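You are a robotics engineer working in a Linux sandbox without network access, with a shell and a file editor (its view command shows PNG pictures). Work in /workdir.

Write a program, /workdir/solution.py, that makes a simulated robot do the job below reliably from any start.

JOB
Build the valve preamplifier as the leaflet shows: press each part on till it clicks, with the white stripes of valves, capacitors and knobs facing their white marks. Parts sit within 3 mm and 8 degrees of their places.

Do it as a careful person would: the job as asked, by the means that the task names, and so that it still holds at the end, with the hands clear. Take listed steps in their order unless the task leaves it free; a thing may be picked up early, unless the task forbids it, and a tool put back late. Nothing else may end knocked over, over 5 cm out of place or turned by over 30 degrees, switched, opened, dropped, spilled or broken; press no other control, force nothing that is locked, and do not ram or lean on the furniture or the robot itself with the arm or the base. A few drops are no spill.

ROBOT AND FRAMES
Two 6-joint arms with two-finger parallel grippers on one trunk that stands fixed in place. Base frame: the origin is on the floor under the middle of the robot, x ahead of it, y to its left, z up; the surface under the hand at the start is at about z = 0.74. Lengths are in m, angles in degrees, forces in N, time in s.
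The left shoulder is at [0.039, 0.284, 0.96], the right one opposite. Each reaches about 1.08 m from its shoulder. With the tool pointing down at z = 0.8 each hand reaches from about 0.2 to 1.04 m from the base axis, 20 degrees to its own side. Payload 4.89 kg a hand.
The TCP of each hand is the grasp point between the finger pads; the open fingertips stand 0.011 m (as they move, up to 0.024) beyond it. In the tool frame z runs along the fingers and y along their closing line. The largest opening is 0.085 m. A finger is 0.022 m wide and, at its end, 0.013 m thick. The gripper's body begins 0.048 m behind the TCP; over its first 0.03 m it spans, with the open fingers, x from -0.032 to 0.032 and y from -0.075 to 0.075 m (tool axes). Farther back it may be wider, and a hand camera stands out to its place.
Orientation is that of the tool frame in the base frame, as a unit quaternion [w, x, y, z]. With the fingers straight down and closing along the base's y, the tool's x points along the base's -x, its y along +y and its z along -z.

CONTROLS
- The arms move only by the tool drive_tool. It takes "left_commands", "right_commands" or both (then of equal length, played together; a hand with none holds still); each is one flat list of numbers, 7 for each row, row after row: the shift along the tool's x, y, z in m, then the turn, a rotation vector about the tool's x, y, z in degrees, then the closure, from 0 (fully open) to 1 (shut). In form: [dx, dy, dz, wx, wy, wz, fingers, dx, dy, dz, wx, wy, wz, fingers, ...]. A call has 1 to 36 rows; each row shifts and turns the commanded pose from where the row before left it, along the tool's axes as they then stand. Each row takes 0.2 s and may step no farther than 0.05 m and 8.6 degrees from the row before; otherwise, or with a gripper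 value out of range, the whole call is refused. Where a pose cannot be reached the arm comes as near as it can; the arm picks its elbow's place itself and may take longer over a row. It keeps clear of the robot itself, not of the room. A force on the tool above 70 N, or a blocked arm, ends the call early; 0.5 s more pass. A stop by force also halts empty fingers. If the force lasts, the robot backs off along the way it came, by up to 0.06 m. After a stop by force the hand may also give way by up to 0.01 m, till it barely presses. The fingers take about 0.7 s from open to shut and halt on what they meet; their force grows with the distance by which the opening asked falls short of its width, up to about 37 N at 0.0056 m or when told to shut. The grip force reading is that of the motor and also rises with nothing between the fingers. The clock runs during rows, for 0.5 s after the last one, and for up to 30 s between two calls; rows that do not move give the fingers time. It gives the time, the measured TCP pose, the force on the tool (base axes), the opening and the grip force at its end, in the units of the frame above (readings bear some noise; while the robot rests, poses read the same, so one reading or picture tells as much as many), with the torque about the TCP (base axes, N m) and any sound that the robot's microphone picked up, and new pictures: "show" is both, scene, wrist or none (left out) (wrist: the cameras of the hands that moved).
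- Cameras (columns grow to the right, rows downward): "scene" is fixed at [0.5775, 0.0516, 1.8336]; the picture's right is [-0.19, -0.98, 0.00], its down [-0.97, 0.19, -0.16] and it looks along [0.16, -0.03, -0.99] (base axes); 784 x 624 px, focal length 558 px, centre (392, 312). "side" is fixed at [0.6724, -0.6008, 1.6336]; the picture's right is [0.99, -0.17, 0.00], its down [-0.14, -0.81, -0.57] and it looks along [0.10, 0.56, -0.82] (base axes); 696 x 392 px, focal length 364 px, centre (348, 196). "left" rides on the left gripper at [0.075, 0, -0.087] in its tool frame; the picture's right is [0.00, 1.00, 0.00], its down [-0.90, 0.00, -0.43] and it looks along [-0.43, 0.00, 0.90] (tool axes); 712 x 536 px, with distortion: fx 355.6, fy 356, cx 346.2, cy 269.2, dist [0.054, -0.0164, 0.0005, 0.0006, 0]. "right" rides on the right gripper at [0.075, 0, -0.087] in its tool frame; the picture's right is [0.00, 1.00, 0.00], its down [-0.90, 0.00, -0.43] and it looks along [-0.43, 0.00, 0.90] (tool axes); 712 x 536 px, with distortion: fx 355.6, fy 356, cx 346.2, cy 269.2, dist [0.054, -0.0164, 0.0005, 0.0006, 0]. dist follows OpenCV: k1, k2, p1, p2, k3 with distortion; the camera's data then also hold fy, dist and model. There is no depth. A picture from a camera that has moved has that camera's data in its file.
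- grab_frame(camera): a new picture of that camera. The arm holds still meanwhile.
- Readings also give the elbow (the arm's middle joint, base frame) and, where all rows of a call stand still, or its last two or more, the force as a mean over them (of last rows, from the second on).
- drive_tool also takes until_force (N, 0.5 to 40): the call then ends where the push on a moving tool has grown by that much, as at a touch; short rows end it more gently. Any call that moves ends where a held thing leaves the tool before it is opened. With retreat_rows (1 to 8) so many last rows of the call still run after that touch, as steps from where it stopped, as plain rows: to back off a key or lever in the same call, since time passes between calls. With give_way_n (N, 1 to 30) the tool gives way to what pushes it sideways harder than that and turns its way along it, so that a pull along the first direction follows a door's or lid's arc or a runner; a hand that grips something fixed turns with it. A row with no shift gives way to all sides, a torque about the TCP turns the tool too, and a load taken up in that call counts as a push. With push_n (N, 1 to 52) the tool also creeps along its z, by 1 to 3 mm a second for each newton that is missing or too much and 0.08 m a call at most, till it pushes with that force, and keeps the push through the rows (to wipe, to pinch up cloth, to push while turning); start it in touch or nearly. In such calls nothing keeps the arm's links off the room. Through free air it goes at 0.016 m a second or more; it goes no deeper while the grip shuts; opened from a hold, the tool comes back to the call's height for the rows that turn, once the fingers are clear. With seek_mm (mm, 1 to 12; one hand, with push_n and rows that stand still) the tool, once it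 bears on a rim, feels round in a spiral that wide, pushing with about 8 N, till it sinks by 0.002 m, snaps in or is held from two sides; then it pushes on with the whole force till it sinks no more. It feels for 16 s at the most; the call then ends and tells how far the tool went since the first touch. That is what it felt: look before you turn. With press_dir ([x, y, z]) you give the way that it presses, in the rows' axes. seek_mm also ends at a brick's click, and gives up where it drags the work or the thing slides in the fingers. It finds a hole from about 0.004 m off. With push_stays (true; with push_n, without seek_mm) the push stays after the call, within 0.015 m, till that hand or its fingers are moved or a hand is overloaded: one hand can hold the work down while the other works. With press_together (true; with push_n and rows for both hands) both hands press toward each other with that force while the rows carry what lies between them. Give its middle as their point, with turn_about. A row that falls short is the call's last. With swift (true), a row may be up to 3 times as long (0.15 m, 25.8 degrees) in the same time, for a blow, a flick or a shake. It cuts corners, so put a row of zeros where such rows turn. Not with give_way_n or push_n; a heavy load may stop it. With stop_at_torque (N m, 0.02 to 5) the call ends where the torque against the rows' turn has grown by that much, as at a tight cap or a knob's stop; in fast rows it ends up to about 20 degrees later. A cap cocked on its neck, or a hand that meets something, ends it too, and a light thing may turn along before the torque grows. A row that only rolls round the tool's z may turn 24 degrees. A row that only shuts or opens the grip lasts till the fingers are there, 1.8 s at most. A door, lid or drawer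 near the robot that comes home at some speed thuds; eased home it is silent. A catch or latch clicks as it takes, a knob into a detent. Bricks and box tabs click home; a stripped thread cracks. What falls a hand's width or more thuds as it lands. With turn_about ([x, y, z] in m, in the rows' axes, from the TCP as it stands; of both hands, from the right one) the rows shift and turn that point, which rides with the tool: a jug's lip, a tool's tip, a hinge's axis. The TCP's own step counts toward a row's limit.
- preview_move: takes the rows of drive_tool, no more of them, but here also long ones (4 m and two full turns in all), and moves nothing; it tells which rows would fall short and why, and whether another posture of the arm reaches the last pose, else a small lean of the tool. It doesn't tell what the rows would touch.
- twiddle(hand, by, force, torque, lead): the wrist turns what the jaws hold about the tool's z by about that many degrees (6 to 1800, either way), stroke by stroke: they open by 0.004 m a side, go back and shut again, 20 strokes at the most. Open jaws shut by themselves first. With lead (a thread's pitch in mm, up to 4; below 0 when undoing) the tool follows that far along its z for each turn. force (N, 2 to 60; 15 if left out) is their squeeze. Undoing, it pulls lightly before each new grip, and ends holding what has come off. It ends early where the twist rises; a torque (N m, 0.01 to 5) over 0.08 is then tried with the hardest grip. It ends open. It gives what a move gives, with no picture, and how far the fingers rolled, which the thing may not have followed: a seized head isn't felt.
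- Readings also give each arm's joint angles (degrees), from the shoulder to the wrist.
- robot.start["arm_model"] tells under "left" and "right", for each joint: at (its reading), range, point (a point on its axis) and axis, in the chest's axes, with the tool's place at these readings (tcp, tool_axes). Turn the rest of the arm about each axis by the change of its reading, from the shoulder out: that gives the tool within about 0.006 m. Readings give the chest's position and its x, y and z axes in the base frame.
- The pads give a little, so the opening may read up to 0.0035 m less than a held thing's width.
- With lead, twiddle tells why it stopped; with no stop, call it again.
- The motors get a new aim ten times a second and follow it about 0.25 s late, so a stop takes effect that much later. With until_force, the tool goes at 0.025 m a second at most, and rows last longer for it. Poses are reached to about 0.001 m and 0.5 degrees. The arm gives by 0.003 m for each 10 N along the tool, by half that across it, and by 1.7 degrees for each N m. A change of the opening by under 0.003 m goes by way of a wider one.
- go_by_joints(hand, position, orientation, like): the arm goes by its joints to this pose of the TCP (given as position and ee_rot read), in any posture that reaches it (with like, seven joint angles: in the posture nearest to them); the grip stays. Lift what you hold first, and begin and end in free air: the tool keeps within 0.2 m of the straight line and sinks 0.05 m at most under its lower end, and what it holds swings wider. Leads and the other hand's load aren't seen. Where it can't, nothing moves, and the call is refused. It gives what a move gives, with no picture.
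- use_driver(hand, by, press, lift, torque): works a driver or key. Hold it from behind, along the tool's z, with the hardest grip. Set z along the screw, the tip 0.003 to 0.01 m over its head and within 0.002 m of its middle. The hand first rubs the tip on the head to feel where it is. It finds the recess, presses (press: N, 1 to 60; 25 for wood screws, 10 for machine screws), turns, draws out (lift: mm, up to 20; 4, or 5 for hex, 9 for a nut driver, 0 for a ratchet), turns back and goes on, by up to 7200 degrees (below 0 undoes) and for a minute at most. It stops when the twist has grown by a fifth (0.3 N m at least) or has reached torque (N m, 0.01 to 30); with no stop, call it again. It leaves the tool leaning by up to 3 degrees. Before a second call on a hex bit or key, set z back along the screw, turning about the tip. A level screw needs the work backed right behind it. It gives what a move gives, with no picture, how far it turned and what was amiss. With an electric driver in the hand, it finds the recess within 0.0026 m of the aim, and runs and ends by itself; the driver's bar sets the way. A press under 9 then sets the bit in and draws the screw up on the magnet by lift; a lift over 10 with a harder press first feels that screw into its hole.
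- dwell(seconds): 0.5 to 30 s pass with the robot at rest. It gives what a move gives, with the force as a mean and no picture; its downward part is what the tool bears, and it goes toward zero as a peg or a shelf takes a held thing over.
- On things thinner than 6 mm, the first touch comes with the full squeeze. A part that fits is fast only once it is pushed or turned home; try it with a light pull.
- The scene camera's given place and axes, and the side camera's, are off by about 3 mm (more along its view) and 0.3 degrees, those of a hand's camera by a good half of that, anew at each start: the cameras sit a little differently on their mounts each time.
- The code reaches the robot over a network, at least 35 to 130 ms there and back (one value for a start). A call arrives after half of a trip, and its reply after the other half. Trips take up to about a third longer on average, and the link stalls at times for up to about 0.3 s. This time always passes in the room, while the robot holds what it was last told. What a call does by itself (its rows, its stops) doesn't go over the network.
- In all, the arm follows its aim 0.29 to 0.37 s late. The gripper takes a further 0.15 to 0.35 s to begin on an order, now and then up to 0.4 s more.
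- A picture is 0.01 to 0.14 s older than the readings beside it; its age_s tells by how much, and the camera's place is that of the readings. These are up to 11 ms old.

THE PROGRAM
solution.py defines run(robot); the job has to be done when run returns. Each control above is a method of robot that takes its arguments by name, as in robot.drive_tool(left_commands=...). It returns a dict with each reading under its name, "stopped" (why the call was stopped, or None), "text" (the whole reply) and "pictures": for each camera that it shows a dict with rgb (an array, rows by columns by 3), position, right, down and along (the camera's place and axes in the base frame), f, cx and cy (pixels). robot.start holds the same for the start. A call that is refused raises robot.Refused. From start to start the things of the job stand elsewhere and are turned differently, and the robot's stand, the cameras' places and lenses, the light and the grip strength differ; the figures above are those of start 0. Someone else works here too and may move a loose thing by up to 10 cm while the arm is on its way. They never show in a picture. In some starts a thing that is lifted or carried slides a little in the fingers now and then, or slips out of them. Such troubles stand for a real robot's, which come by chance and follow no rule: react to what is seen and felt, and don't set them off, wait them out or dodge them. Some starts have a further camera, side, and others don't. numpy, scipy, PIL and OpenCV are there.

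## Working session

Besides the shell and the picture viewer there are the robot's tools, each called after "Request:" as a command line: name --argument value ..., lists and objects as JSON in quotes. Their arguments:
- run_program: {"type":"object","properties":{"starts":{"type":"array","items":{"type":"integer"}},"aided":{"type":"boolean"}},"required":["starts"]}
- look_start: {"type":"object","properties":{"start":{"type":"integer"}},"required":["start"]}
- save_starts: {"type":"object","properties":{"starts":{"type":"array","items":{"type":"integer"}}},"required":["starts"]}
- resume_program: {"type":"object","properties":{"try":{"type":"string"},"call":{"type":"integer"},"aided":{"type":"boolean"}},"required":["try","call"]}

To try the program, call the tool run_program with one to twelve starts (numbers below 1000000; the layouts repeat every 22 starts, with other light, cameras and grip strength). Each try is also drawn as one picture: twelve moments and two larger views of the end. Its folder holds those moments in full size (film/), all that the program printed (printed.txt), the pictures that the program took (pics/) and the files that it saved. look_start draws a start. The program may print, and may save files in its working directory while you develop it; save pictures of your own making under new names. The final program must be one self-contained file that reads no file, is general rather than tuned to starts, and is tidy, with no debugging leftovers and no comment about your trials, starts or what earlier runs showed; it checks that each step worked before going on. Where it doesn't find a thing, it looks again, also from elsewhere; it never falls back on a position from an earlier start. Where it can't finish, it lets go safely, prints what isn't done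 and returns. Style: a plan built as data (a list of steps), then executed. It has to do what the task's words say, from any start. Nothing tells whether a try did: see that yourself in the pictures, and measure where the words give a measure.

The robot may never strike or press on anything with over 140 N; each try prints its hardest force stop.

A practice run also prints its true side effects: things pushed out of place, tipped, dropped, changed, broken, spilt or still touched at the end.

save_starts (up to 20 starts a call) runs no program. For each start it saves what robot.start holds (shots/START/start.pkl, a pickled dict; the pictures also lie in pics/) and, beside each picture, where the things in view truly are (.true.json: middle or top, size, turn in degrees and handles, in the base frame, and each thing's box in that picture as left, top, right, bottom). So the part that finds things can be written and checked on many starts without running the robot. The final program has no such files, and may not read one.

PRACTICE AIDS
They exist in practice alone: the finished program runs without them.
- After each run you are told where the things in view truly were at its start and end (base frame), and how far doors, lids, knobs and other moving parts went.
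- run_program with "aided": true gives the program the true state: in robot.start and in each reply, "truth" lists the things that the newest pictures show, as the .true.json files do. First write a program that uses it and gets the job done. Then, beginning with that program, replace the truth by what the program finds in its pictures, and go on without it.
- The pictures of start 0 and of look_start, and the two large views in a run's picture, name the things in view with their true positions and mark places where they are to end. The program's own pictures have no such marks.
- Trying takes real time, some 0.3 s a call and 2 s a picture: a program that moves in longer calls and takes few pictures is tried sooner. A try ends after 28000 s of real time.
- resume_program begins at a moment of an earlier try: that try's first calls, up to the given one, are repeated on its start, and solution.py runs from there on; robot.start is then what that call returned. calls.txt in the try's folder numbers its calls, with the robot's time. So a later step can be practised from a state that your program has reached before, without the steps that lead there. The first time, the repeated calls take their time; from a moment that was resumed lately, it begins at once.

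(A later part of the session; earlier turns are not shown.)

```bash
cd /workdir; cat src/s1_head.py src/s2_geometry.py
```

```text
"""Builds the valve preamplifier as its leaflet shows.

PLAN lists the leaflet's steps. For each one the robot finds a loose part, looks at it
closely, plans a grip that suits both the part's place and its seat (by way of a resting
place where no single grip does), carries it over, presses it home and checks the result.

Poses are 4 x 4 matrices; lengths are in m, angles in degrees, forces in N. A part's frame
lies in the middle of its body's underside, with z up its axis and x toward its white
stripe. The chassis's frame lies on the table, with x to its right and y to its back.
"""
import itertools
from dataclasses import dataclass, field, replace
from functools import lru_cache

import cv2
import numpy as np
from scipy.optimize import least_squares
from scipy.spatial.transform import Rotation


# ------------------------------------------------------------------ the kit and the plan

@dataclass(frozen=True)
class Kind:
    name: str
    colour: str
    half: tuple            # half the body's size along x and y
    height: float
    pins: float = 0.0      # how far the pins stand out below the body
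    entry: float = 0.0     # height over its seat at which it begins to engage
    grips: tuple = ()      # (height on the axis, depth behind the fingertips, cost)
    is_round: bool = True
    is_marked: bool = True
    second_colour: str = 'grey'


VALVE = Kind('valve', 'dark', (0.015, 0.015), 0.070, 0.011, 0.011,
             ((0.017, 0.009, 0.0), (0.042, 0.015, 0.3), (0.030, 0.004, 1.5)))
SHIELD = Kind('shield', 'copper', (0.0218, 0.0218), 0.068, 0.0, 0.0135,
              ((0.054, 0.014, 0.0), (0.061, 0.008, 0.5), (0.034, 0.010, 1.5)),
              is_marked=False, second_colour='shade')
INPUT = Kind('green transformer', 'green', (0.0187, 0.0227), 0.058, 0.011, 0.011,
             ((0.037, 0.015, 0.0), (0.048, 0.010, 0.5), (0.029, 0.008, 1.0)), is_round=False, is_marked=False)
OUTPUT = replace(INPUT, name='yellow transformer', colour='yellow')
CAPACITOR = Kind('capacitor', 'blue', (0.0132, 0.0132), 0.042, 0.011, 0.011,
                 ((0.026, 0.015, 0.0), (0.030, 0.008, 0.7), (0.024, 0.003, 1.5), (0.021, 0.0, 2.0)))
BLACK_KNOB = Kind('black knob', 'dark', (0.017, 0.017), 0.020, 0.0, 0.012,
                  ((0.014, 0.009, 0.0), (0.0165, 0.008, 0.3), (0.013, 0.002, 1.5)))
RED_KNOB = replace(BLACK_KNOB, name='red knob', colour='red', half=(0.013, 0.013))
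KINDS = (CAPACITOR, INPUT, OUTPUT, RED_KNOB, SHIELD, BLACK_KNOB, VALVE)

CHASSIS = Kind('chassis', 'steel', (0.150, 0.090), 0.055, is_round=False)
BOARD = Kind('board', 'teak', (0.138, 0.068), 0.016, is_round=False)
LEAFLET = Kind('leaflet', 'paper', (0.210, 0.149), 0.004, is_round=False)
LEAFLET_LEAN = 60.0

DECK, SOCKET_TOP = CHASSIS.height, 0.0685
BACK_ROW, MIDDLE_ROW, FRONT_ROW = 0.0521, -0.0039, -0.0557
FRONT, BACK = -90.0, 90.0
BOARD_HOLES = ((-0.1052, 0.036, 0.009), (-0.0348, 0.036, 0.009), (0.0451, 0.036, 0.0145),
               (-0.1052, -0.036, 0.011), (-0.0348, -0.036, 0.011), (0.0355, -0.036, 0.011),
               (0.1085, -0.036, 0.0145))


@dataclass(frozen=True)
class Step:
    name: str
    kind: Kind
    seat: tuple            # where the part's frame ends, in the chassis's frame
    faces: float           # where its stripe then points
    after: str = ''        # a step that this one would make impossible


PLAN = [
    Step('valve V2', VALVE, (0.0, BACK_ROW, SOCKET_TOP), FRONT),
    Step('valve V1', VALVE, (-0.058, BACK_ROW, SOCKET_TOP), FRONT),
    Step('valve V3', VALVE, (0.058, BACK_ROW, SOCKET_TOP), FRONT),
    Step('shield V2', SHIELD, (0.0, BACK_ROW, DECK), FRONT, after='valve V2'),
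    Step('shield V1', SHIELD, (-0.058, BACK_ROW, DECK), FRONT, after='valve V1'),
    Step('shield V3', SHIELD, (0.058, BACK_ROW, DECK), FRONT, after='valve V3'),
    Step('transformer INPUT', INPUT, (-0.118, BACK_ROW, SOCKET_TOP), FRONT),
    Step('transformer OUTPUT', OUTPUT, (0.118, BACK_ROW, SOCKET_TOP), FRONT),
    Step('left capacitor', CAPACITOR, (-0.088, MIDDLE_ROW, SOCKET_TOP), FRONT),
    Step('right capacitor', CAPACITOR, (0.088, MIDDLE_ROW, SOCKET_TOP), FRONT),
    Step('knob BASS', RED_KNOB, (-0.040, FRONT_ROW, DECK + 0.002), BACK),
    Step('knob TREBLE', RED_KNOB, (0.040, FRONT_ROW, DECK + 0.002), BACK),
    Step('knob GAIN', BLACK_KNOB, (-0.112, FRONT_ROW, DECK + 0.002), BACK),
    Step('knob LEVEL', BLACK_KNOB, (0.112, FRONT_ROW, DECK + 0.002), BACK),
]

TABLE, TABLE_HALF = 0.74, (0.32, 0.72)     # its height, and half of the size that matters
CLOSE = 0.30               # a look from nearer than this is good enough to grip by
X, Y, Z = np.eye(3)


class Setback(Exception):
    """Something did not go as planned; the robot takes stock and tries again."""


class Impasse(Exception):
    """Trying again would not help."""


# ------------------------------------------------------------------ poses and solids

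def turn(axis, degrees):
    """Rotation matrices about one axis, for one angle or for many."""
    angles = np.radians(np.asarray(degrees, float))
    flat = Rotation.from_rotvec(angles.reshape(-1, 1) * axis).as_matrix()
    return flat.reshape(angles.shape + (3, 3))


def pose_at(position, rotation=np.eye(3)):
    position, rotation = np.asarray(position, float), np.asarray(rotation, float)
    pose = np.zeros(np.broadcast_shapes(position.shape[:-1], rotation.shape[:-2]) + (4, 4))
    pose[..., :3, :3], pose[..., :3, 3], pose[..., 3, 3] = rotation, position, 1.0
    return pose


def shifted(pose, offset):
    return pose_at(pose[..., :3, 3] + offset, pose[..., :3, :3])


def spun(pose, degrees):
    return pose @ pose_at(np.zeros(3), turn(Z, degrees))


def twisted(pose, twist, pivot):
    """The pose turned about a pivot by twist[3:] (radians) and shifted by twist[:3]."""
    rotation = Rotation.from_rotvec(twist[3:]).as_matrix()
    return pose_at(pivot + twist[:3] - rotation @ pivot, rotation) @ pose


def apply(pose, points):
    return np.asarray(points) @ pose[:3, :3].T + pose[:3, 3]


def local(pose, points):
    return (np.asarray(points) - pose[:3, 3]) @ pose[:3, :3]


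def inverse(pose):
    return np.linalg.inv(pose)


def length(vectors):
    return np.sqrt(np.sum(np.square(vectors), axis=-1))


def cross(a, b):
    return a[..., [1, 2, 0]] * b[..., [2, 0, 1]] - a[..., [2, 0, 1]] * b[..., [1, 2, 0]]


def unit(vectors):
    return vectors / (length(vectors)[..., None] + 1e-12)


def radial(degrees):
    angles = np.radians(np.asarray(degrees, float))
    return np.stack([np.cos(angles), np.sin(angles), np.zeros_like(angles)], axis=-1)


def bearing(vectors):
    return np.degrees(np.arctan2(vectors[..., 1], vectors[..., 0]))


def wrapped(degrees):
    return (degrees + 180.0) % 360.0 - 180.0


def angle_between(a, b):
    return np.degrees(np.arccos(np.clip(np.sum(unit(a) * unit(b), axis=-1), -1.0, 1.0)))


def difference(a, b):
    """Distance and angle between two poses."""
    angle = Rotation.from_matrix(a[:3, :3].T @ b[:3, :3]).magnitude()
    return length(a[:3, 3] - b[:3, 3]), np.degrees(angle)


def ramp(value, low, high):
    return np.clip((value - low) / (high - low), 0.0, 1.0)


class Solid:
    """A box, or a cylinder along its z, from z = low to z = high in the given frame."""

    def __init__(self, frame, half, low, high, is_round=False):
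        self.pose = frame @ pose_at([0.0, 0.0, (low + high) / 2])
        self.half = np.array([*half, (high - low) / 2])
        self.is_round = is_round
        self.centre = self.pose[:3, 3]
        self.extent = np.abs(self.pose[:3, :3]) @ self.half

    def distance(self, points):
        inner = np.abs(local(self.pose, points))
        over = inner - self.half
        if self.is_round:
            over = np.stack([length(inner[..., :2]) - self.half[0], over[..., 2]], axis=-1)
        return length(np.maximum(over, 0.0)) + np.minimum(over.max(axis=-1), 0.0)

    def hides(self, eye, points):
        """Which points lie behind this solid, seen from the eye."""
        start = local(self.pose, eye)
        way = local(self.pose, points) - start + 1e-12
        near, far = (-self.half - start) / way, (self.half - start) / way
        enter, leave = np.minimum(near, far), np.maximum(near, far)
        if self.is_round:
            a, b = np.sum(way[..., :2] ** 2, axis=-1), way[..., :2] @ start[:2]
            root = np.sqrt(np.maximum(b * b - a * (start[:2] @ start[:2] - self.half[0] ** 2), 0.0))
            enter[..., :2], leave[..., :2] = ((-b - root) / a)[..., None], ((-b + root) / a)[..., None]
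        enter, leave = enter.max(axis=-1), leave.min(axis=-1)
        return (enter < leave) & (leave > 0.0) & (enter < 1.0 - 0.002 / length(way))

    def corners(self):
        return apply(self.pose, np.array(list(itertools.product((-1, 1), repeat=3))) * self.half)

    def skin(self, spacing):
        """Points spread over the surface."""
        ticks = [np.linspace(-1, 1, int(np.ceil(2 * half / spacing)) + 1) for half in self.half]
        grid = np.array(list(itertools.product(*ticks)))
        grid = grid[np.abs(grid).max(axis=1) == 1]
        if self.is_round:
            grid[:, :2] = unit(grid[:, :2]) * np.abs(grid[:, :2]).max(axis=1, keepdims=True)
        return apply(self.pose, grid * self.half)


@dataclass(eq=False)
class Thing:
    kind: Kind
    pose: np.ndarray
    seen_from: float = np.inf      # distance of the nearest look at it
    spread: np.ndarray = field(default_factory=lambda: 0.005 ** 2 * np.eye(2))     # covariance of its x and y
    knows_top: bool = False        # which end is its top
    knows_face: bool = False       # which way its stripe points
    blank_sides: list = field(default_factory=list)   # directions from which no stripe showed
    looks: list = field(default_factory=list)         # places from which it was inspected
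    setbacks: int = 0

    @property
    def centre(self):
        return apply(self.pose, [0.0, 0.0, self.kind.height / 2])

    @property
    def is_upright(self):
        return self.pose[2, 2] > 0.98

    @property
    def is_known(self):
        return self.seen_from < CLOSE and self.knows_top and self.knows_face

    def is_under(self, point):
        return np.all(np.abs(local(self.pose, point)[:2]) < self.kind.half)

    def forget(self):
        """Doubts all but its rough place."""
        self.seen_from, self.spread = np.inf, 0.005 ** 2 * np.eye(2)
        self.knows_top, self.knows_face, self.blank_sides, self.looks = False, False, [], []

    def solids(self):
        kind = self.kind
        solids = [Solid(self.pose, kind.half, 0.0, kind.height, kind.is_round)]
        if kind.pins:
            solids.append(Solid(self.pose, (0.008, 0.008), -kind.pins, 0.0, True))
        if kind is CHASSIS:
            halves = {VALVE: (0.0195, 0.0195), INPUT: (0.023, 0.017), OUTPUT: (0.023, 0.017),
                      CAPACITOR: (0.0135, 0.0135), RED_KNOB: (0.004, 0.004), BLACK_KNOB: (0.004, 0.004)}
            solids += [Solid(self.pose @ pose_at([*step.seat[:2], 0.0]), halves[step.kind], DECK,
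                             SOCKET_TOP, step.kind.is_round) for step in PLAN if step.kind in halves]
        return solids


def solids_of(things):
    return [solid for thing in things for solid in thing.solids()]


def clearance(points, radii, solids, enough=0.03):
    """For each set of balls (sets x balls x 3), its least distance to the table and the solids."""
    gaps = np.minimum(points[..., 2] - radii - TABLE, enough)
    low, high = (points - radii[:, None]).min(axis=(0, 1)), (points + radii[:, None]).max(axis=(0, 1))
    reach = radii + enough
    x, y, z = (np.ascontiguousarray(points[..., axis]) for axis in range(3))
    for solid in solids:
        centre, extent = solid.centre, solid.extent
        if np.any(centre + extent + enough < low) or np.any(centre - extent - enough > high):
            continue
        near = np.nonzero((z < centre[2] + extent[2] + reach) & (np.abs(x - centre[0]) < extent[0] + reach)
                          & (np.abs(y - centre[1]) < extent[1] + reach))
        gaps[near] = np.minimum(gaps[near], solid.distance(points[near]) - radii[near[1]])
    return gaps.min(axis=1)


# ------------------------------------------------------------------ the arms and the grippers

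SIDES = {'left': 1.0, 'right': -1.0}
UPPER_ARM, FOREARM, WRIST, FLANGE, SIDESTEP = 0.425, 0.392, 0.100, 0.242, 0.134
JOINT_LOW = np.array([-100.0, -60.0, 12.0, -40.0, 22.0, -170.0])
JOINT_HIGH = np.array([60.0, 100.0, 150.0, 255.0, 158.0, 170.0])
FULL_OPENING = 0.0853
CAMERA_SEAT, CAMERA_AXIS = np.array([0.075, 0.0, -0.087]), np.array([-0.4307, 0.0, 0.9025])
DOWNWARD = np.diag([1.0, -1.0, -1.0])


def shoulder(hand):
    return np.array([0.06, 0.42 * SIDES[hand], 0.96])


def parking(hand):
    return pose_at([0.40, 0.50 * SIDES[hand], 1.03], turn(Z, 180.0) @ DOWNWARD)


def own_body(hand):
    """The trunk and the other arm, parked."""
    return [Solid(np.eye(4), (0.16, 0.22), 0.0, 1.1), Solid(pose_at([0.24, -0.50 * SIDES[hand], 0.0]), (0.27, 0.14), 0.99, 1.6)]


def forward_kinematics(hand, joints):
    """Tool poses for sets of six joint angles, and the corners of the arm from the elbow out."""
    side, joints = SIDES[hand], np.asarray(joints, float)
    swing, lift, bend, pitch, sway, roll = np.moveaxis(joints, -1, 0)
    ahead, across = radial(-side * swing), radial(90.0 - side * swing)

    def mix(degrees, first, second):
        angles = np.radians(degrees)[..., None]
        return np.cos(angles) * first + np.sin(angles) * second

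    elbow = shoulder(hand) + UPPER_ARM * mix(lift, Z, ahead)
    forearm_end = elbow + FOREARM * mix(lift + bend, Z, ahead)
    link = mix(lift + bend - pitch + 90.0, Z, ahead)
    knee = forearm_end - side * SIDESTEP * across
    wrist = knee + WRIST * link
    along = mix(sway, -side * across, cross(across, link))
    sideways = mix(-side * roll, -link, cross(link, along))
    rotation = np.stack([sideways, cross(along, sideways), along], axis=-1)
    return pose_at(wrist + FLANGE * along, rotation), np.stack([elbow, forearm_end, knee, wrist], axis=-2)


def inverse_kinematics(hand, poses):
    """Joint angles with the elbow up and the wrist unflipped; out of reach, the elbow's is zero."""
    side, along = SIDES[hand], poses[..., :3, 2]
    wrist = poses[..., :3, 3] - FLANGE * along - shoulder(hand)
    heading = bearing(wrist) + np.degrees(np.arcsin(np.clip(side * SIDESTEP / length(wrist[..., :2]), -1, 1)))
    ahead, across = radial(heading), radial(heading + 90.0)
    link = unit(cross(along, across))
    end = wrist - WRIST * link
    out, up = np.sum(end * ahead, axis=-1), end[..., 2]
    cosine = (out ** 2 + up ** 2 - UPPER_ARM ** 2 - FOREARM ** 2) / (2 * UPPER_ARM * FOREARM)
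    bend = np.arccos(np.clip(cosine, -1.0, 1.0))
    lift = np.arctan2(out, up) - np.arctan2(FOREARM * np.sin(bend), UPPER_ARM + FOREARM * np.cos(bend))
    pitch = lift + bend - np.arctan2(-link[..., 2], np.sum(link * ahead, axis=-1))
    sway = np.radians(angle_between(along, -side * across))
    sideways = poses[..., :3, 0]
    roll = -side * np.arctan2(np.sum(sideways * cross(link, along), axis=-1), -np.sum(sideways * link, axis=-1))
    return np.degrees(np.stack([-side * np.radians(heading), lift, bend, pitch, sway, roll], axis=-1))


def within_limits(joints):
    return np.all((joints >= JOINT_LOW) & (joints <= JOINT_HIGH), axis=-1)


def fingertip(width):
    """How far the fingertips stand beyond the tool's centre at this opening."""
    return np.sqrt(0.057 ** 2 - (width / 2 - 0.0065) ** 2) - 0.033


def finger_solids(tool, width, tip):
    """Pad, back, knuckle, horn and inner link of both fingers."""
    solids = []
    for side in (-1.0, 1.0):
        for half_x, inner, outer, low, high in ((0.011, 0.0, 0.007, -0.0375, 0.0),
                                                (0.0075, 0.007, 0.0145, -0.038, -0.006),
                                                (0.0165, 0.001, 0.015, -0.051, -0.035),
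                                                (0.014, 0.015, 0.033, -0.060, -0.043)):
            frame = tool @ pose_at([0.0, side * (width + inner + outer) / 2, tip])
            solids.append(Solid(frame, (half_x, (outer - inner) / 2), low, high))
        root, end = np.array([0.0, side * 0.014, -0.080]), np.array([0.0, side * (width / 2 + 0.007), tip - 0.047])
        along = unit(end - root)
        frame = tool @ pose_at(root, np.stack([X, cross(along, X), along], axis=1))
        solids.append(Solid(frame, (0.0195, 0.0065), 0.0, length(end - root)))
    return solids


def gripper_solids(tool, width):
    """What of the gripper stands in its own camera's sight."""
    horns = [Solid(tool @ pose_at([0.0, side * (0.052 + 0.15 * width), 0.0]), (0.016, 0.014), -0.09, -0.03) for side in (-1, 1)]
    return [*finger_solids(tool, width, fingertip(width) + 0.001), *horns, Solid(tool, (0.034, 0.040), -0.075, -0.058)]


@lru_cache(maxsize=None)
def hand_balls(width, tip):
    """Balls that outline the gripper and its camera, in the tool's frame: centres and radii."""
    fingers = finger_solids(np.eye(4), width, tip)
    skin = np.vstack([solid.skin(0.008 if index % 5 < 2 else 0.015) for index, solid in enumerate(fingers)])
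    skin = skin[np.min([solid.distance(skin) for solid in fingers], axis=0) > -0.001]
    balls = [(*point, 0.0) for point in skin]
    for side in (-1.0, 1.0):
        balls += [(x, side * (0.070 - 0.0015 * n), -0.041 - 0.012 * n, 0.008)
                  for x in (-0.005, 0.005) for n in range(5)]
        balls += [(x, side * y, -0.060, 0.012) for x in (-0.010, 0.010) for y in (0.006, 0.018)]
        balls += [(x, side * 0.022, -0.080, 0.022) for x in (-0.012, 0.012)]
        balls += [(-0.043, side * 0.004, z, 0.017) for z in (-0.096, -0.112)]
    balls += [(0.0, 0.0, z, 0.041) for z in np.arange(-0.115, -0.29, -0.025)]
    balls += [(0.082, 0.0, -0.101, 0.023), (0.055, 0.0, -0.117, 0.012)]
    balls = np.array(balls)
    return balls[:, :3], balls[:, 3]


def arm_balls(hand, joints):
    """Balls along the forearm and the wrist, in the base frame: centres and radii."""
    corners = forward_kinematics(hand, joints)[1]
    shares = [(0, share) for share in np.linspace(0.0, 1.0, 7)] + [(1, -0.3), (1, 0.5), (1, 1.0), (2, -0.3), (2, 1.1)]
    centres = [corners[..., n, :] * (1 - share) + corners[..., n + 1, :] * share for n, share in shares]
    return np.stack(centres, axis=-2), np.full(len(shares), 0.055)


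def robot_balls(hand, tools, joints, width, tip=None):
    """Balls round the whole arm for each of the tool poses."""
    centres, radii = hand_balls(round(width, 3), round(fingertip(width) if tip is None else tip, 4))
    arm_centres, arm_radii = arm_balls(hand, joints)
    centres = centres @ np.swapaxes(tools[:, :3, :3], 1, 2) + tools[:, None, :3, 3]
    return np.concatenate([centres, arm_centres], axis=1), np.concatenate([radii, arm_radii])
```

```bash
cd /workdir; cat src/s3_vision.py
```

```text
# ------------------------------------------------------------------ pictures

def is_neutral_dark(red, blue, light):
    return (ramp(-light, 0.28, 0.55) * ramp(-red, -0.30, -0.15) * ramp(blue, -0.45, -0.25)
            * ramp(-blue, -0.55, -0.42) * ramp(red + 0.9 * blue, -0.35, -0.2))


# How like a colour a pixel is, from its log ratios red/green and blue/green and its log
# brightness, each taken against the table's wood.
COLOURS = {
    'blue': lambda red, blue, light: ramp(blue, 0.40, 0.54),
    'green': lambda red, blue, light: ramp(-red - 0.9 * blue, 0.12, 0.26) * ramp(-red, 0.15, 0.3),
    'red': lambda red, blue, light: ramp(red + blue, 0.22, 0.4) * ramp(red, 0.1, 0.25),
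    'yellow': lambda red, blue, light: (ramp(-blue - 1.5 * red, 0.1, 0.28) * ramp(-blue, 0.1, 0.25)
                                        * ramp(red, -0.2, -0.1) * ramp(light, -1.5, -1.1)),
    'copper': lambda red, blue, light: ramp(red + 0.12 * blue, 0.17, 0.27) * ramp(-red - blue, -0.25, -0.1),
    'dark': is_neutral_dark,
    'shade': lambda red, blue, light: ramp(-light, 0.35, 0.6),
    'grey': lambda red, blue, light: ramp(blue, 0.15, 0.28) * ramp(-blue, -0.60, -0.48),
    'steel': lambda red, blue, light: ramp(blue, 0.22, 0.29) * ramp(-blue, -0.55, -0.45) * ramp(light, -0.7, -0.45),
    'paper': lambda red, blue, light: ramp(blue, 0.09, 0.14) * ramp(-blue, -0.30, -0.26) * ramp(light, 0.0, 0.1),
    'teak': lambda red, blue, light: ramp(red + 0.6 * blue, 0.035, 0.075) * ramp(-red, -0.35, -0.25),
    'wood': lambda red, blue, light: ramp(-np.hypot(red, blue), -0.22, -0.12) * ramp(light, -0.65, -0.45),
}


def wood_colour(rgb):
    """The table's colour in a picture (logs of r, g, b) and the share of the picture that shows it."""
    logs = np.log(rgb[::3, ::3].reshape(-1, 3) + 4.0)
    red, blue = logs[:, 0] - logs[:, 1], logs[:, 2] - logs[:, 1]
    wood = (red > 0.12) & (red < 0.42) & (blue > -0.62) & (blue < -0.26) & (logs[:, 1] > np.log(90.0))
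    return (np.median(logs[wood], axis=0) if wood.any() else np.log([190.0, 142.0, 96.0])), wood.mean()


class View:
    """One picture and its camera. 'mount' corrects the camera's given pose, in its own axes."""

    def __init__(self, picture, mount=np.zeros(6), wood=None):
        self.rgb = np.asarray(picture['rgb'], np.float32)
        self.size = np.array(self.rgb.shape[1::-1])
        axes = np.stack([picture['right'], picture['down'], picture['along']], axis=1)
        self.given_pose = pose_at(picture['position'], axes)
        self.focal = np.array([picture['f'], picture.get('fy', picture['f'])])
        self.middle = np.array([picture['cx'], picture['cy']]) - 0.5
        self.distortion = np.array(picture.get('dist', np.zeros(5)), float)
        self.wood = wood_colour(self.rgb)[0] if wood is None else wood
        self.screens = []                                   # solids of the robot that block the sight
        self.usable = np.ones(self.rgb.shape[:2], np.float32)
        self.maps = {}
        self.remount(mount)

    def remount(self, mount):
        self.pose = self.given_pose @ pose_at(mount[:3], Rotation.from_rotvec(mount[3:]).as_matrix())
        self.eye = self.pose[:3, 3]

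    def project(self, points):
        inner = local(self.pose, points)
        depth = np.maximum(inner[..., 2], 1e-3)
        x, y = np.clip(inner[..., 0] / depth, -1.6, 1.6), np.clip(inner[..., 1] / depth, -1.6, 1.6)
        k1, k2, p1, p2, k3 = self.distortion
        square = x * x + y * y
        gain = 1 + square * (k1 + square * (k2 + square * k3))
        return self.middle + self.focal * np.stack([x * gain + 2 * p1 * x * y + p2 * (square + 2 * x * x),
                                                    y * gain + 2 * p2 * x * y + p1 * (square + 2 * y * y)], axis=-1)

    def on_level(self, pixels, height):
        """Where the rays through these pixels meet a level plane."""
        flat = (np.reshape(pixels, (-1, 1, 2)) - self.middle) / self.focal
        flat = cv2.undistortPoints(flat, np.eye(3), self.distortion).reshape(-1, 2)
        rays = np.c_[flat, np.ones(len(flat))] @ self.pose[:3, :3].T
        points = self.eye + rays * ((height - self.eye[2]) / np.minimum(rays[:, 2], -1e-3))[:, None]
        return points.reshape(np.shape(pixels)[:-1] + (3,))

    def scale(self, point):
        """Pixels to the metre at a point."""
        return self.focal[0] / max(local(self.pose, point)[2], 0.03)

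    def spread(self, point):
        """How loosely the view fixes a place on a level: the covariance of its x and y."""
        way = unit(point - self.eye)
        ahead = unit(way[:2])
        return (0.004 * length(point - self.eye)) ** 2 * (np.eye(2) + (1.0 / (way[2] ** 6 + 1e-3) - 1.0) * np.outer(ahead, ahead))

    def likeness(self, colour):
        if colour not in self.maps:
            logs = np.log(cv2.GaussianBlur(self.rgb, (0, 0), 0.6) + 4.0) - self.wood.astype(np.float32)
            red, green, blue = np.moveaxis(logs, -1, 0)
            self.maps[colour] = COLOURS[colour](red - green, blue - green, green).astype(np.float32)
        return self.maps[colour]

    def slopes(self):
        """The picture's gradients along columns and rows, as shares of its local brightness."""
        if 'slopes' not in self.maps:
            smooth = cv2.GaussianBlur(self.rgb, (0, 0), 0.8)
            level = 8.0 * (cv2.GaussianBlur(self.rgb.mean(axis=2), (0, 0), 2.0)[..., None] + 30.0)
            self.maps['slopes'] = [cv2.Sobel(smooth, cv2.CV_32F, *order) / level for order in ((1, 0), (0, 1))]
        return self.maps['slopes']

    def edge_strength(self, pixels, normals):
        along_x, along_y = (sample(slope, pixels) for slope in self.slopes())
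        return length(along_x * normals[..., :1] + along_y * normals[..., 1:])

    def sees(self, points, solids=()):
        pixels = self.project(points)
        seen = np.all((pixels > 3) & (pixels < self.size - 4), axis=-1) & (sample(self.usable, pixels) > 0.5)
        middle = points.reshape(-1, 3).mean(axis=0)
        spread, way = length(points - middle).max(), unit(middle - self.eye)
        for solid in (*self.screens, *solids):
            if length(cross(solid.centre - self.eye, way)) < spread + length(solid.half):
                seen &= ~solid.hides(self.eye, points)
        return seen

    def blot(self, mask, points, margin=0):
        """Clears the mask where the hull of these points shows."""
        hull = cv2.convexHull(self.project(points).round().astype(np.int32))
        cv2.fillConvexPoly(mask, hull, 0)
        if margin:
            cv2.polylines(mask, [hull], True, 0, 2 * int(np.ceil(margin)))


def sample(image, pixels):
    """The image's values at pixel positions, in an array of any shape."""
    flat = np.asarray(pixels, np.float32).reshape(-1, 2)
    grid = np.zeros((len(flat) // 128 + 1, 128, 2), np.float32)
    grid.reshape(-1, 2)[:len(flat)] = flat
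    values = cv2.remap(image, grid, None, cv2.INTER_LINEAR, borderMode=cv2.BORDER_REPLICATE)
    return values.reshape((-1,) + image.shape[2:])[:len(flat)].reshape(np.shape(pixels)[:-1] + image.shape[2:])


def square_grid(reach, step):
    ticks = np.arange(-int(reach / step), int(reach / step) + 1) * step
    return np.stack(np.meshgrid(ticks, ticks), axis=-1)


# ------------------------------------------------------------------ the outlines of things

RING = radial(np.arange(0.0, 360.0, 7.5))
VALVE_BASE, VALVE_GLASS = 0.021, 0.014
VALVE_RINGS = ((0.015, VALVE_BASE), (0.012, 0.029), (0.012, 0.055))     # the base's top and the two mica discs


def edge_rows(points, tangents, is_outer):
    """Rows of: a point on an edge, the edge's direction, whether the edge is on the silhouette."""
    rows = np.empty((len(points), 7))
    rows[:, :3], rows[:, 3:6], rows[:, 6] = points, tangents, is_outer
    return rows


def rim_edges(eye, radius, height, is_end_seen, centre=np.zeros(3)):
    facing = RING @ (eye - centre) > radius
    return edge_rows(centre + RING * radius + height * Z, cross(Z, RING), facing != is_end_seen)[facing | is_end_seen]


def flank_edges(eye, radius, low, high):
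    spread = np.degrees(np.arccos(min(radius / length(eye[:2] + 1e-9), 1.0)))
    heights = np.arange(low + 0.002, high - 0.001 if spread > 20.0 else low, 0.002)
    sides = radial(bearing(eye) + np.array([-spread, spread]))
    return edge_rows((radius * sides[:, None] + heights[:, None] * Z).reshape(-1, 3), Z, True)


def box_edges(eye, half, height, rounding, spacing):
    half, middle, rows = np.array([*half, height / 2]), height / 2 * Z, []
    for along, first, second in ((0, 1, 2), (1, 2, 0), (2, 0, 1)):
        tangent = np.eye(3)[along]
        offsets = np.linspace(-1, 1, int(2 * half[along] / spacing) + 1)[:, None] * (half[along] - 0.003) * tangent
        for signs in itertools.product((-1, 1), repeat=2):
            normals = np.eye(3)[[first, second]] * np.array(signs)[:, None]
            seen, diagonal = normals @ (eye - middle) > half[[first, second]], normals.sum(axis=0)
            if seen.any():
                corner = middle + diagonal * (half - rounding)
                outward = unit(diagonal if seen.all() else cross(tangent, eye - corner))
                rows.append(edge_rows(corner + np.sign(outward @ diagonal) * outward * rounding + offsets,
                                      tangent, not seen.all()))
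    return np.vstack(rows)


def valve_edges(eye):
    dome = (VALVE.height - VALVE_GLASS) * Z
    way, distance = unit(eye - dome), length(eye - dome)
    first = unit(cross(way, Z + 1e-3 * X))
    outward = RING[:, :1] * first + RING[:, 1:2] * cross(way, first)
    sine = VALVE_GLASS / distance
    points = dome + VALVE_GLASS * (sine * way + np.sqrt(1 - sine ** 2) * outward)
    crown = edge_rows(points, cross(way, outward), True)[points[:, 2] > dome[2]]
    collars = np.vstack([rim_edges(eye, radius, height, False) for radius, height in VALVE_RINGS])
    collars[:, 6] = False
    body = np.vstack([rim_edges(eye, VALVE.half[0], 0.0, eye[2] < 0.0), collars,
                      flank_edges(eye, VALVE.half[0], 0.0, VALVE_BASE),
                      flank_edges(eye, VALVE_GLASS, VALVE_BASE, dome[2])[::2]])
    behind = (length(cross(dome + 0.003 * Z - eye, unit(body[:, :3] - eye))) < VALVE_GLASS - 0.003) & (eye[2] > dome[2])
    return np.vstack([crown, body[~behind]])


def edges_of(kind, eye):
    """The edges that a thing shows to an eye, in its own frame."""
    if kind is VALVE:
        return valve_edges(eye)
    if kind is BOARD:
        holes = [edge_rows([x, y, kind.height] + radius * RING[::2], cross(Z, RING[::2]), False) for x, y, radius in BOARD_HOLES]
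        return np.vstack([box_edges(eye, kind.half, kind.height, 0.0, 0.008), *holes])
    if not kind.is_round:
        return box_edges(eye, kind.half, kind.height, 0.0015, 0.003 if kind.pins else 0.01)
    radius = kind.half[0]
    return np.vstack([rim_edges(eye, radius, 0.0, eye[2] < 0.0), flank_edges(eye, radius, 0.0, kind.height),
                      rim_edges(eye, radius, kind.height, eye[2] > kind.height)])


class Outline:
    """The edges of a thing at a pose that a view shows."""

    def __init__(self, view, kind, pose, solids=()):
        rows = edges_of(kind, local(pose, view.eye))
        points = apply(pose, rows[:, :3])
        seen = view.sees(points, solids)
        self.share = seen.mean()
        rows, self.points = rows[seen], points[seen]
        self.pixels = view.project(self.points)
        tangent = unit(view.project(self.points + 1e-4 * rows[:, 3:6] @ pose[:3, :3].T) - self.pixels)
        self.normals = tangent[:, ::-1] * [1.0, -1.0]
        middle = apply(pose, [0.0, 0.0, kind.height / 2])
        self.normals *= np.where(np.sum(self.normals * (self.pixels - view.project(middle)), axis=1) < 0, -1, 1)[:, None]
        self.outer = rows[:, 6] > 0.5
        self.span = 2 * min(*kind.half, 0.02) * view.scale(middle)


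def match(view, kind, outline, shifts=np.zeros((1, 2))):
    """How well an outline, shifted in the picture, lies on edges and round the thing's colour (0 to 1)."""
    if outline.outer.sum() < 8:
        return np.zeros(len(shifts))
    pixels = outline.pixels + shifts[:, None]
    edge = ramp(view.edge_strength(pixels, outline.normals), 0.008, 0.05).mean(axis=1)
    offsets = np.array([-max(0.1 * outline.span, 1.2), -0.3 * outline.span, max(0.1 * outline.span, 2.0)])
    rings = pixels[:, outline.outer] + outline.normals[outline.outer] * offsets[:, None, None, None]
    own, second = sample(view.likeness(kind.colour), rings), sample(view.likeness(kind.second_colour), rings[:2])
    inside = np.maximum(own[:2], 0.75 * second).mean(axis=(0, 2)) * ramp(own[:2].mean(axis=(0, 2)), -0.02, 0.08)
    return 0.45 * edge + 0.55 * np.maximum(inside - 0.7 * own[2].mean(axis=1), 0.0)


def strangeness(offsets, spread):
    """How many standard deviations long level offsets are."""
    return np.sqrt(np.sum((offsets[..., :2] @ np.linalg.inv(spread)) * offsets[..., :2], axis=-1))


def search(view, kind, pose, reach, solids=(), spread=None):
    """The best level shift of a pose within a reach, with its match. With a spread, likely shifts are favoured."""
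    outline = Outline(view, kind, pose, solids)
    if outline.share < 0.3:
        return 0.0, pose
    middle = apply(pose, [0.0, 0.0, kind.height / 2])
    span = reach * view.scale(middle)
    shifts = square_grid(span, max(span / (7.0 if spread is None else 14.0), 1.0)).reshape(-1, 2)
    offsets = view.on_level(view.project(middle) + shifts, middle[2]) - middle
    shifts, offsets = (rows[length(offsets) < 1.5 * reach] for rows in (shifts, offsets))
    scores = match(view, kind, outline, shifts)
    if spread is not None:
        scores -= np.minimum(0.006 * strangeness(offsets, spread) ** 2, 0.1)
    return scores.max(), shifted(pose, offsets[scores.argmax()])


LEVEL_FREEDOM = np.diag([0.005, 0.005, 0.0, 0.0, 0.0, 0.1])
FULL_FREEDOM = np.diag([0.005, 0.005, 0.004, 0.15, 0.15, 0.15])


def snap_to_edges(view, kind, pose, freedom, solids=(), ranges=(4.0, 3.0, 2.0, 1.5, 1.5)):
    """Moves a pose till its outline lies on the picture's edges.

    The columns of 'freedom' are the twists that it may make, each of a likely size.
    """
    start, pivot, amounts = pose, apply(pose, [0.0, 0.0, kind.height / 2]), np.zeros(freedom.shape[1])
    for reach in ranges:
        outline = Outline(view, kind, pose, solids)
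        if len(outline.points) < 12:
            break
        offsets, normals = np.arange(-reach - 0.5, reach + 0.6, 0.25), outline.normals[:, None]
        strength = view.edge_strength(outline.pixels[:, None] + offsets[:, None] * normals, normals)
        is_peak = (strength[:, 1:-1] >= strength[:, :-2]) & (strength[:, 1:-1] > strength[:, 2:])
        merit = is_peak * np.sqrt(strength[:, 1:-1]) * np.exp(-0.5 * (offsets[1:-1] / reach) ** 2)
        peak = merit.argmax(axis=1) + 1
        around = np.take_along_axis(strength, np.clip(peak[:, None] + np.arange(-4, 5), 0, len(offsets) - 1), axis=1)
        bulk = np.maximum(around - 0.8 * around[:, 4:5], 1e-9)
        misses = offsets[peak] + 0.25 * (bulk @ np.arange(-4, 5)) / bulk.sum(axis=1)
        trust = is_peak.any(axis=1) * ramp(around[:, 4], 0.008, 0.05) * np.where(outline.outer, 1.0, 0.5)
        motions = freedom[:3].T[:, None] + cross(freedom[3:].T[:, None], outline.points - pivot)
        jacobian = np.sum((view.project(outline.points + 0.01 * motions) - outline.pixels) * outline.normals, axis=-1).T * 100
        step = np.zeros_like(amounts)
        for _ in range(4):
            weights = trust / (1 + ((misses - jacobian @ step) / (0.3 * reach)) ** 2)
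            step = np.linalg.solve(jacobian.T @ (jacobian * weights[:, None]) + np.eye(len(step)),
                                   jacobian.T @ (weights * misses) - amounts)
        amounts += step
        pose = twisted(start, freedom @ amounts, pivot)
    return match(view, kind, Outline(view, kind, pose, solids))[0], pose


# ------------------------------------------------------------------ stripes and ends

def end_verdict(view, kind, pose, solids):
    """Whether the pose has the part's top at the right end: True, False or None."""
    if kind in (VALVE, SHIELD):
        return True
    for height, normal in ((kind.height, Z), (0.0, -Z)) if kind.pins else ():
        points = apply(pose, height * Z + np.pad(square_grid(0.007, 0.00175).reshape(-1, 2), ((0, 0), (0, 1))))
        seen, facing = view.sees(points, solids), unit(local(pose, view.eye) - height * Z) @ normal
        if seen.mean() > 0.4 and facing > max(0.15, 330.0 / view.scale(points[0])):
            underside = sample(view.likeness('blue' if kind is CAPACITOR else 'dark'), view.project(points[seen])).mean()
            if abs(underside - 0.3) > 0.12:
                return bool(underside > 0.3) == (height == 0.0)
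    return None


def pointer_slant(view, kind, pose):
    """The angle between a knob's x and its pointer, which lies nearly along it."""
    along, across = np.linspace(0.42 * kind.half[0], kind.half[0] - 0.0025, 12), np.linspace(-0.003, 0.003, 31)
    points = along[:, None, None] * X + across[:, None] * Y + (kind.height + 0.0004) * Z
    values = sample(view.rgb, view.project(apply(pose, points)))[..., 1]
    weights = np.maximum(values - (0.4 * values.max(axis=1) + 0.6 * np.percentile(values, 25, axis=1))[:, None], 1e-6)
    slope = np.polyfit(along, weights @ across / weights.sum(axis=1), 1, w=weights.sum(axis=1))[0]
    return np.clip(np.degrees(slope), -12.0, 12.0)


def stripe_tracks(view, kind, pose):
    """Where a round part's white mark may show: radii, heights, its width, a picture in which it
    stands out, and the share of the track that may fail to show it."""
    radius, logs = kind.half[0], np.log(view.rgb + 12.0)
    if kind is VALVE:
        return [(np.full(8, radius + 0.0003), np.linspace(0.003, VALVE_BASE - 0.003, 8), 0.0046, logs[..., 1], 0.34)]
    if kind is CAPACITOR:
        without_gloss = (1.0 - view.likeness('blue')) * (logs[..., 0] - view.wood[0] + 1.2).astype(np.float32)
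        side = np.full(8, radius + 0.0007), np.linspace(0.004, kind.height - 0.004, 8), 0.0056, without_gloss, 0.34
        end = radius + np.linspace(-0.0004, 0.0028, 12), np.full(12, kind.height - 0.0007), 0.0056, logs.min(axis=2), 0.85
        return [side, end] if pose[2, 2] > 0.98 else [side]
    return [(np.linspace(0.4 * radius, radius - 0.0015, 8), np.full(8, kind.height + 0.0004), 0.0025, logs[..., 1], 0.34)]


def stripe_angle(view, kind, pose, solids):
    """By how much a round part's pose must spin to face its stripe, or None; and the directions seen to be blank."""
    eye, angles = local(pose, view.eye), np.arange(0.0, 360.0, 1.5)
    blank = np.zeros(len(angles), bool)
    for radii, heights, width, picture, misses in stripe_tracks(view, kind, pose):
        is_on_top = heights[0] == heights[-1]
        lateral = np.array([-0.5 * width - 0.0016, -0.25 * width, 0.0, 0.25 * width, 0.5 * width + 0.0016])
        around = radial(angles[:, None, None] + np.degrees(lateral / radii[:, None]))
        points = around * radii[:, None, None] + heights[:, None, None] * Z
        facing = np.sum(unit(eye - points) * (Z if is_on_top else around), axis=-1)
        world = apply(pose, points)
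        pixels = view.project(world)
        seen = np.all(view.sees(world, solids) & (facing > (0.4 if is_on_top else 0.12)), axis=2)
        seen &= length(pixels[:, :, 3] - pixels[:, :, 1]) > 1.0
        values = sample(picture, pixels)
        contrast = values[..., 1:4].mean(axis=2) - values[..., [0, 4]].max(axis=2)
        count = seen.sum(axis=1)
        ordered = np.sort(np.where(seen, contrast, np.inf), axis=1)
        score = np.where(count >= 3, ordered[np.arange(len(angles)), (misses * count).astype(int)], 0.0)
        peak, offsets = np.argmax(score), np.arange(-12, 13)
        if score[peak] > 0.3:
            weights = np.maximum(score[(peak + offsets) % len(angles)] - 0.3 * score[peak], 0.0)
            angle = angles[peak] + 1.5 * (weights @ offsets) / weights.sum()
            return angle + (0.0 if kind.pins else 0.7 * pointer_slant(view, kind, spun(pose, angle))), []
        if not is_on_top:
            blank |= (count >= 4) & (np.median(facing[..., 2], axis=1) > 0.3)
    return None, list(radial(angles[blank]) @ pose[:3, :3].T)
```

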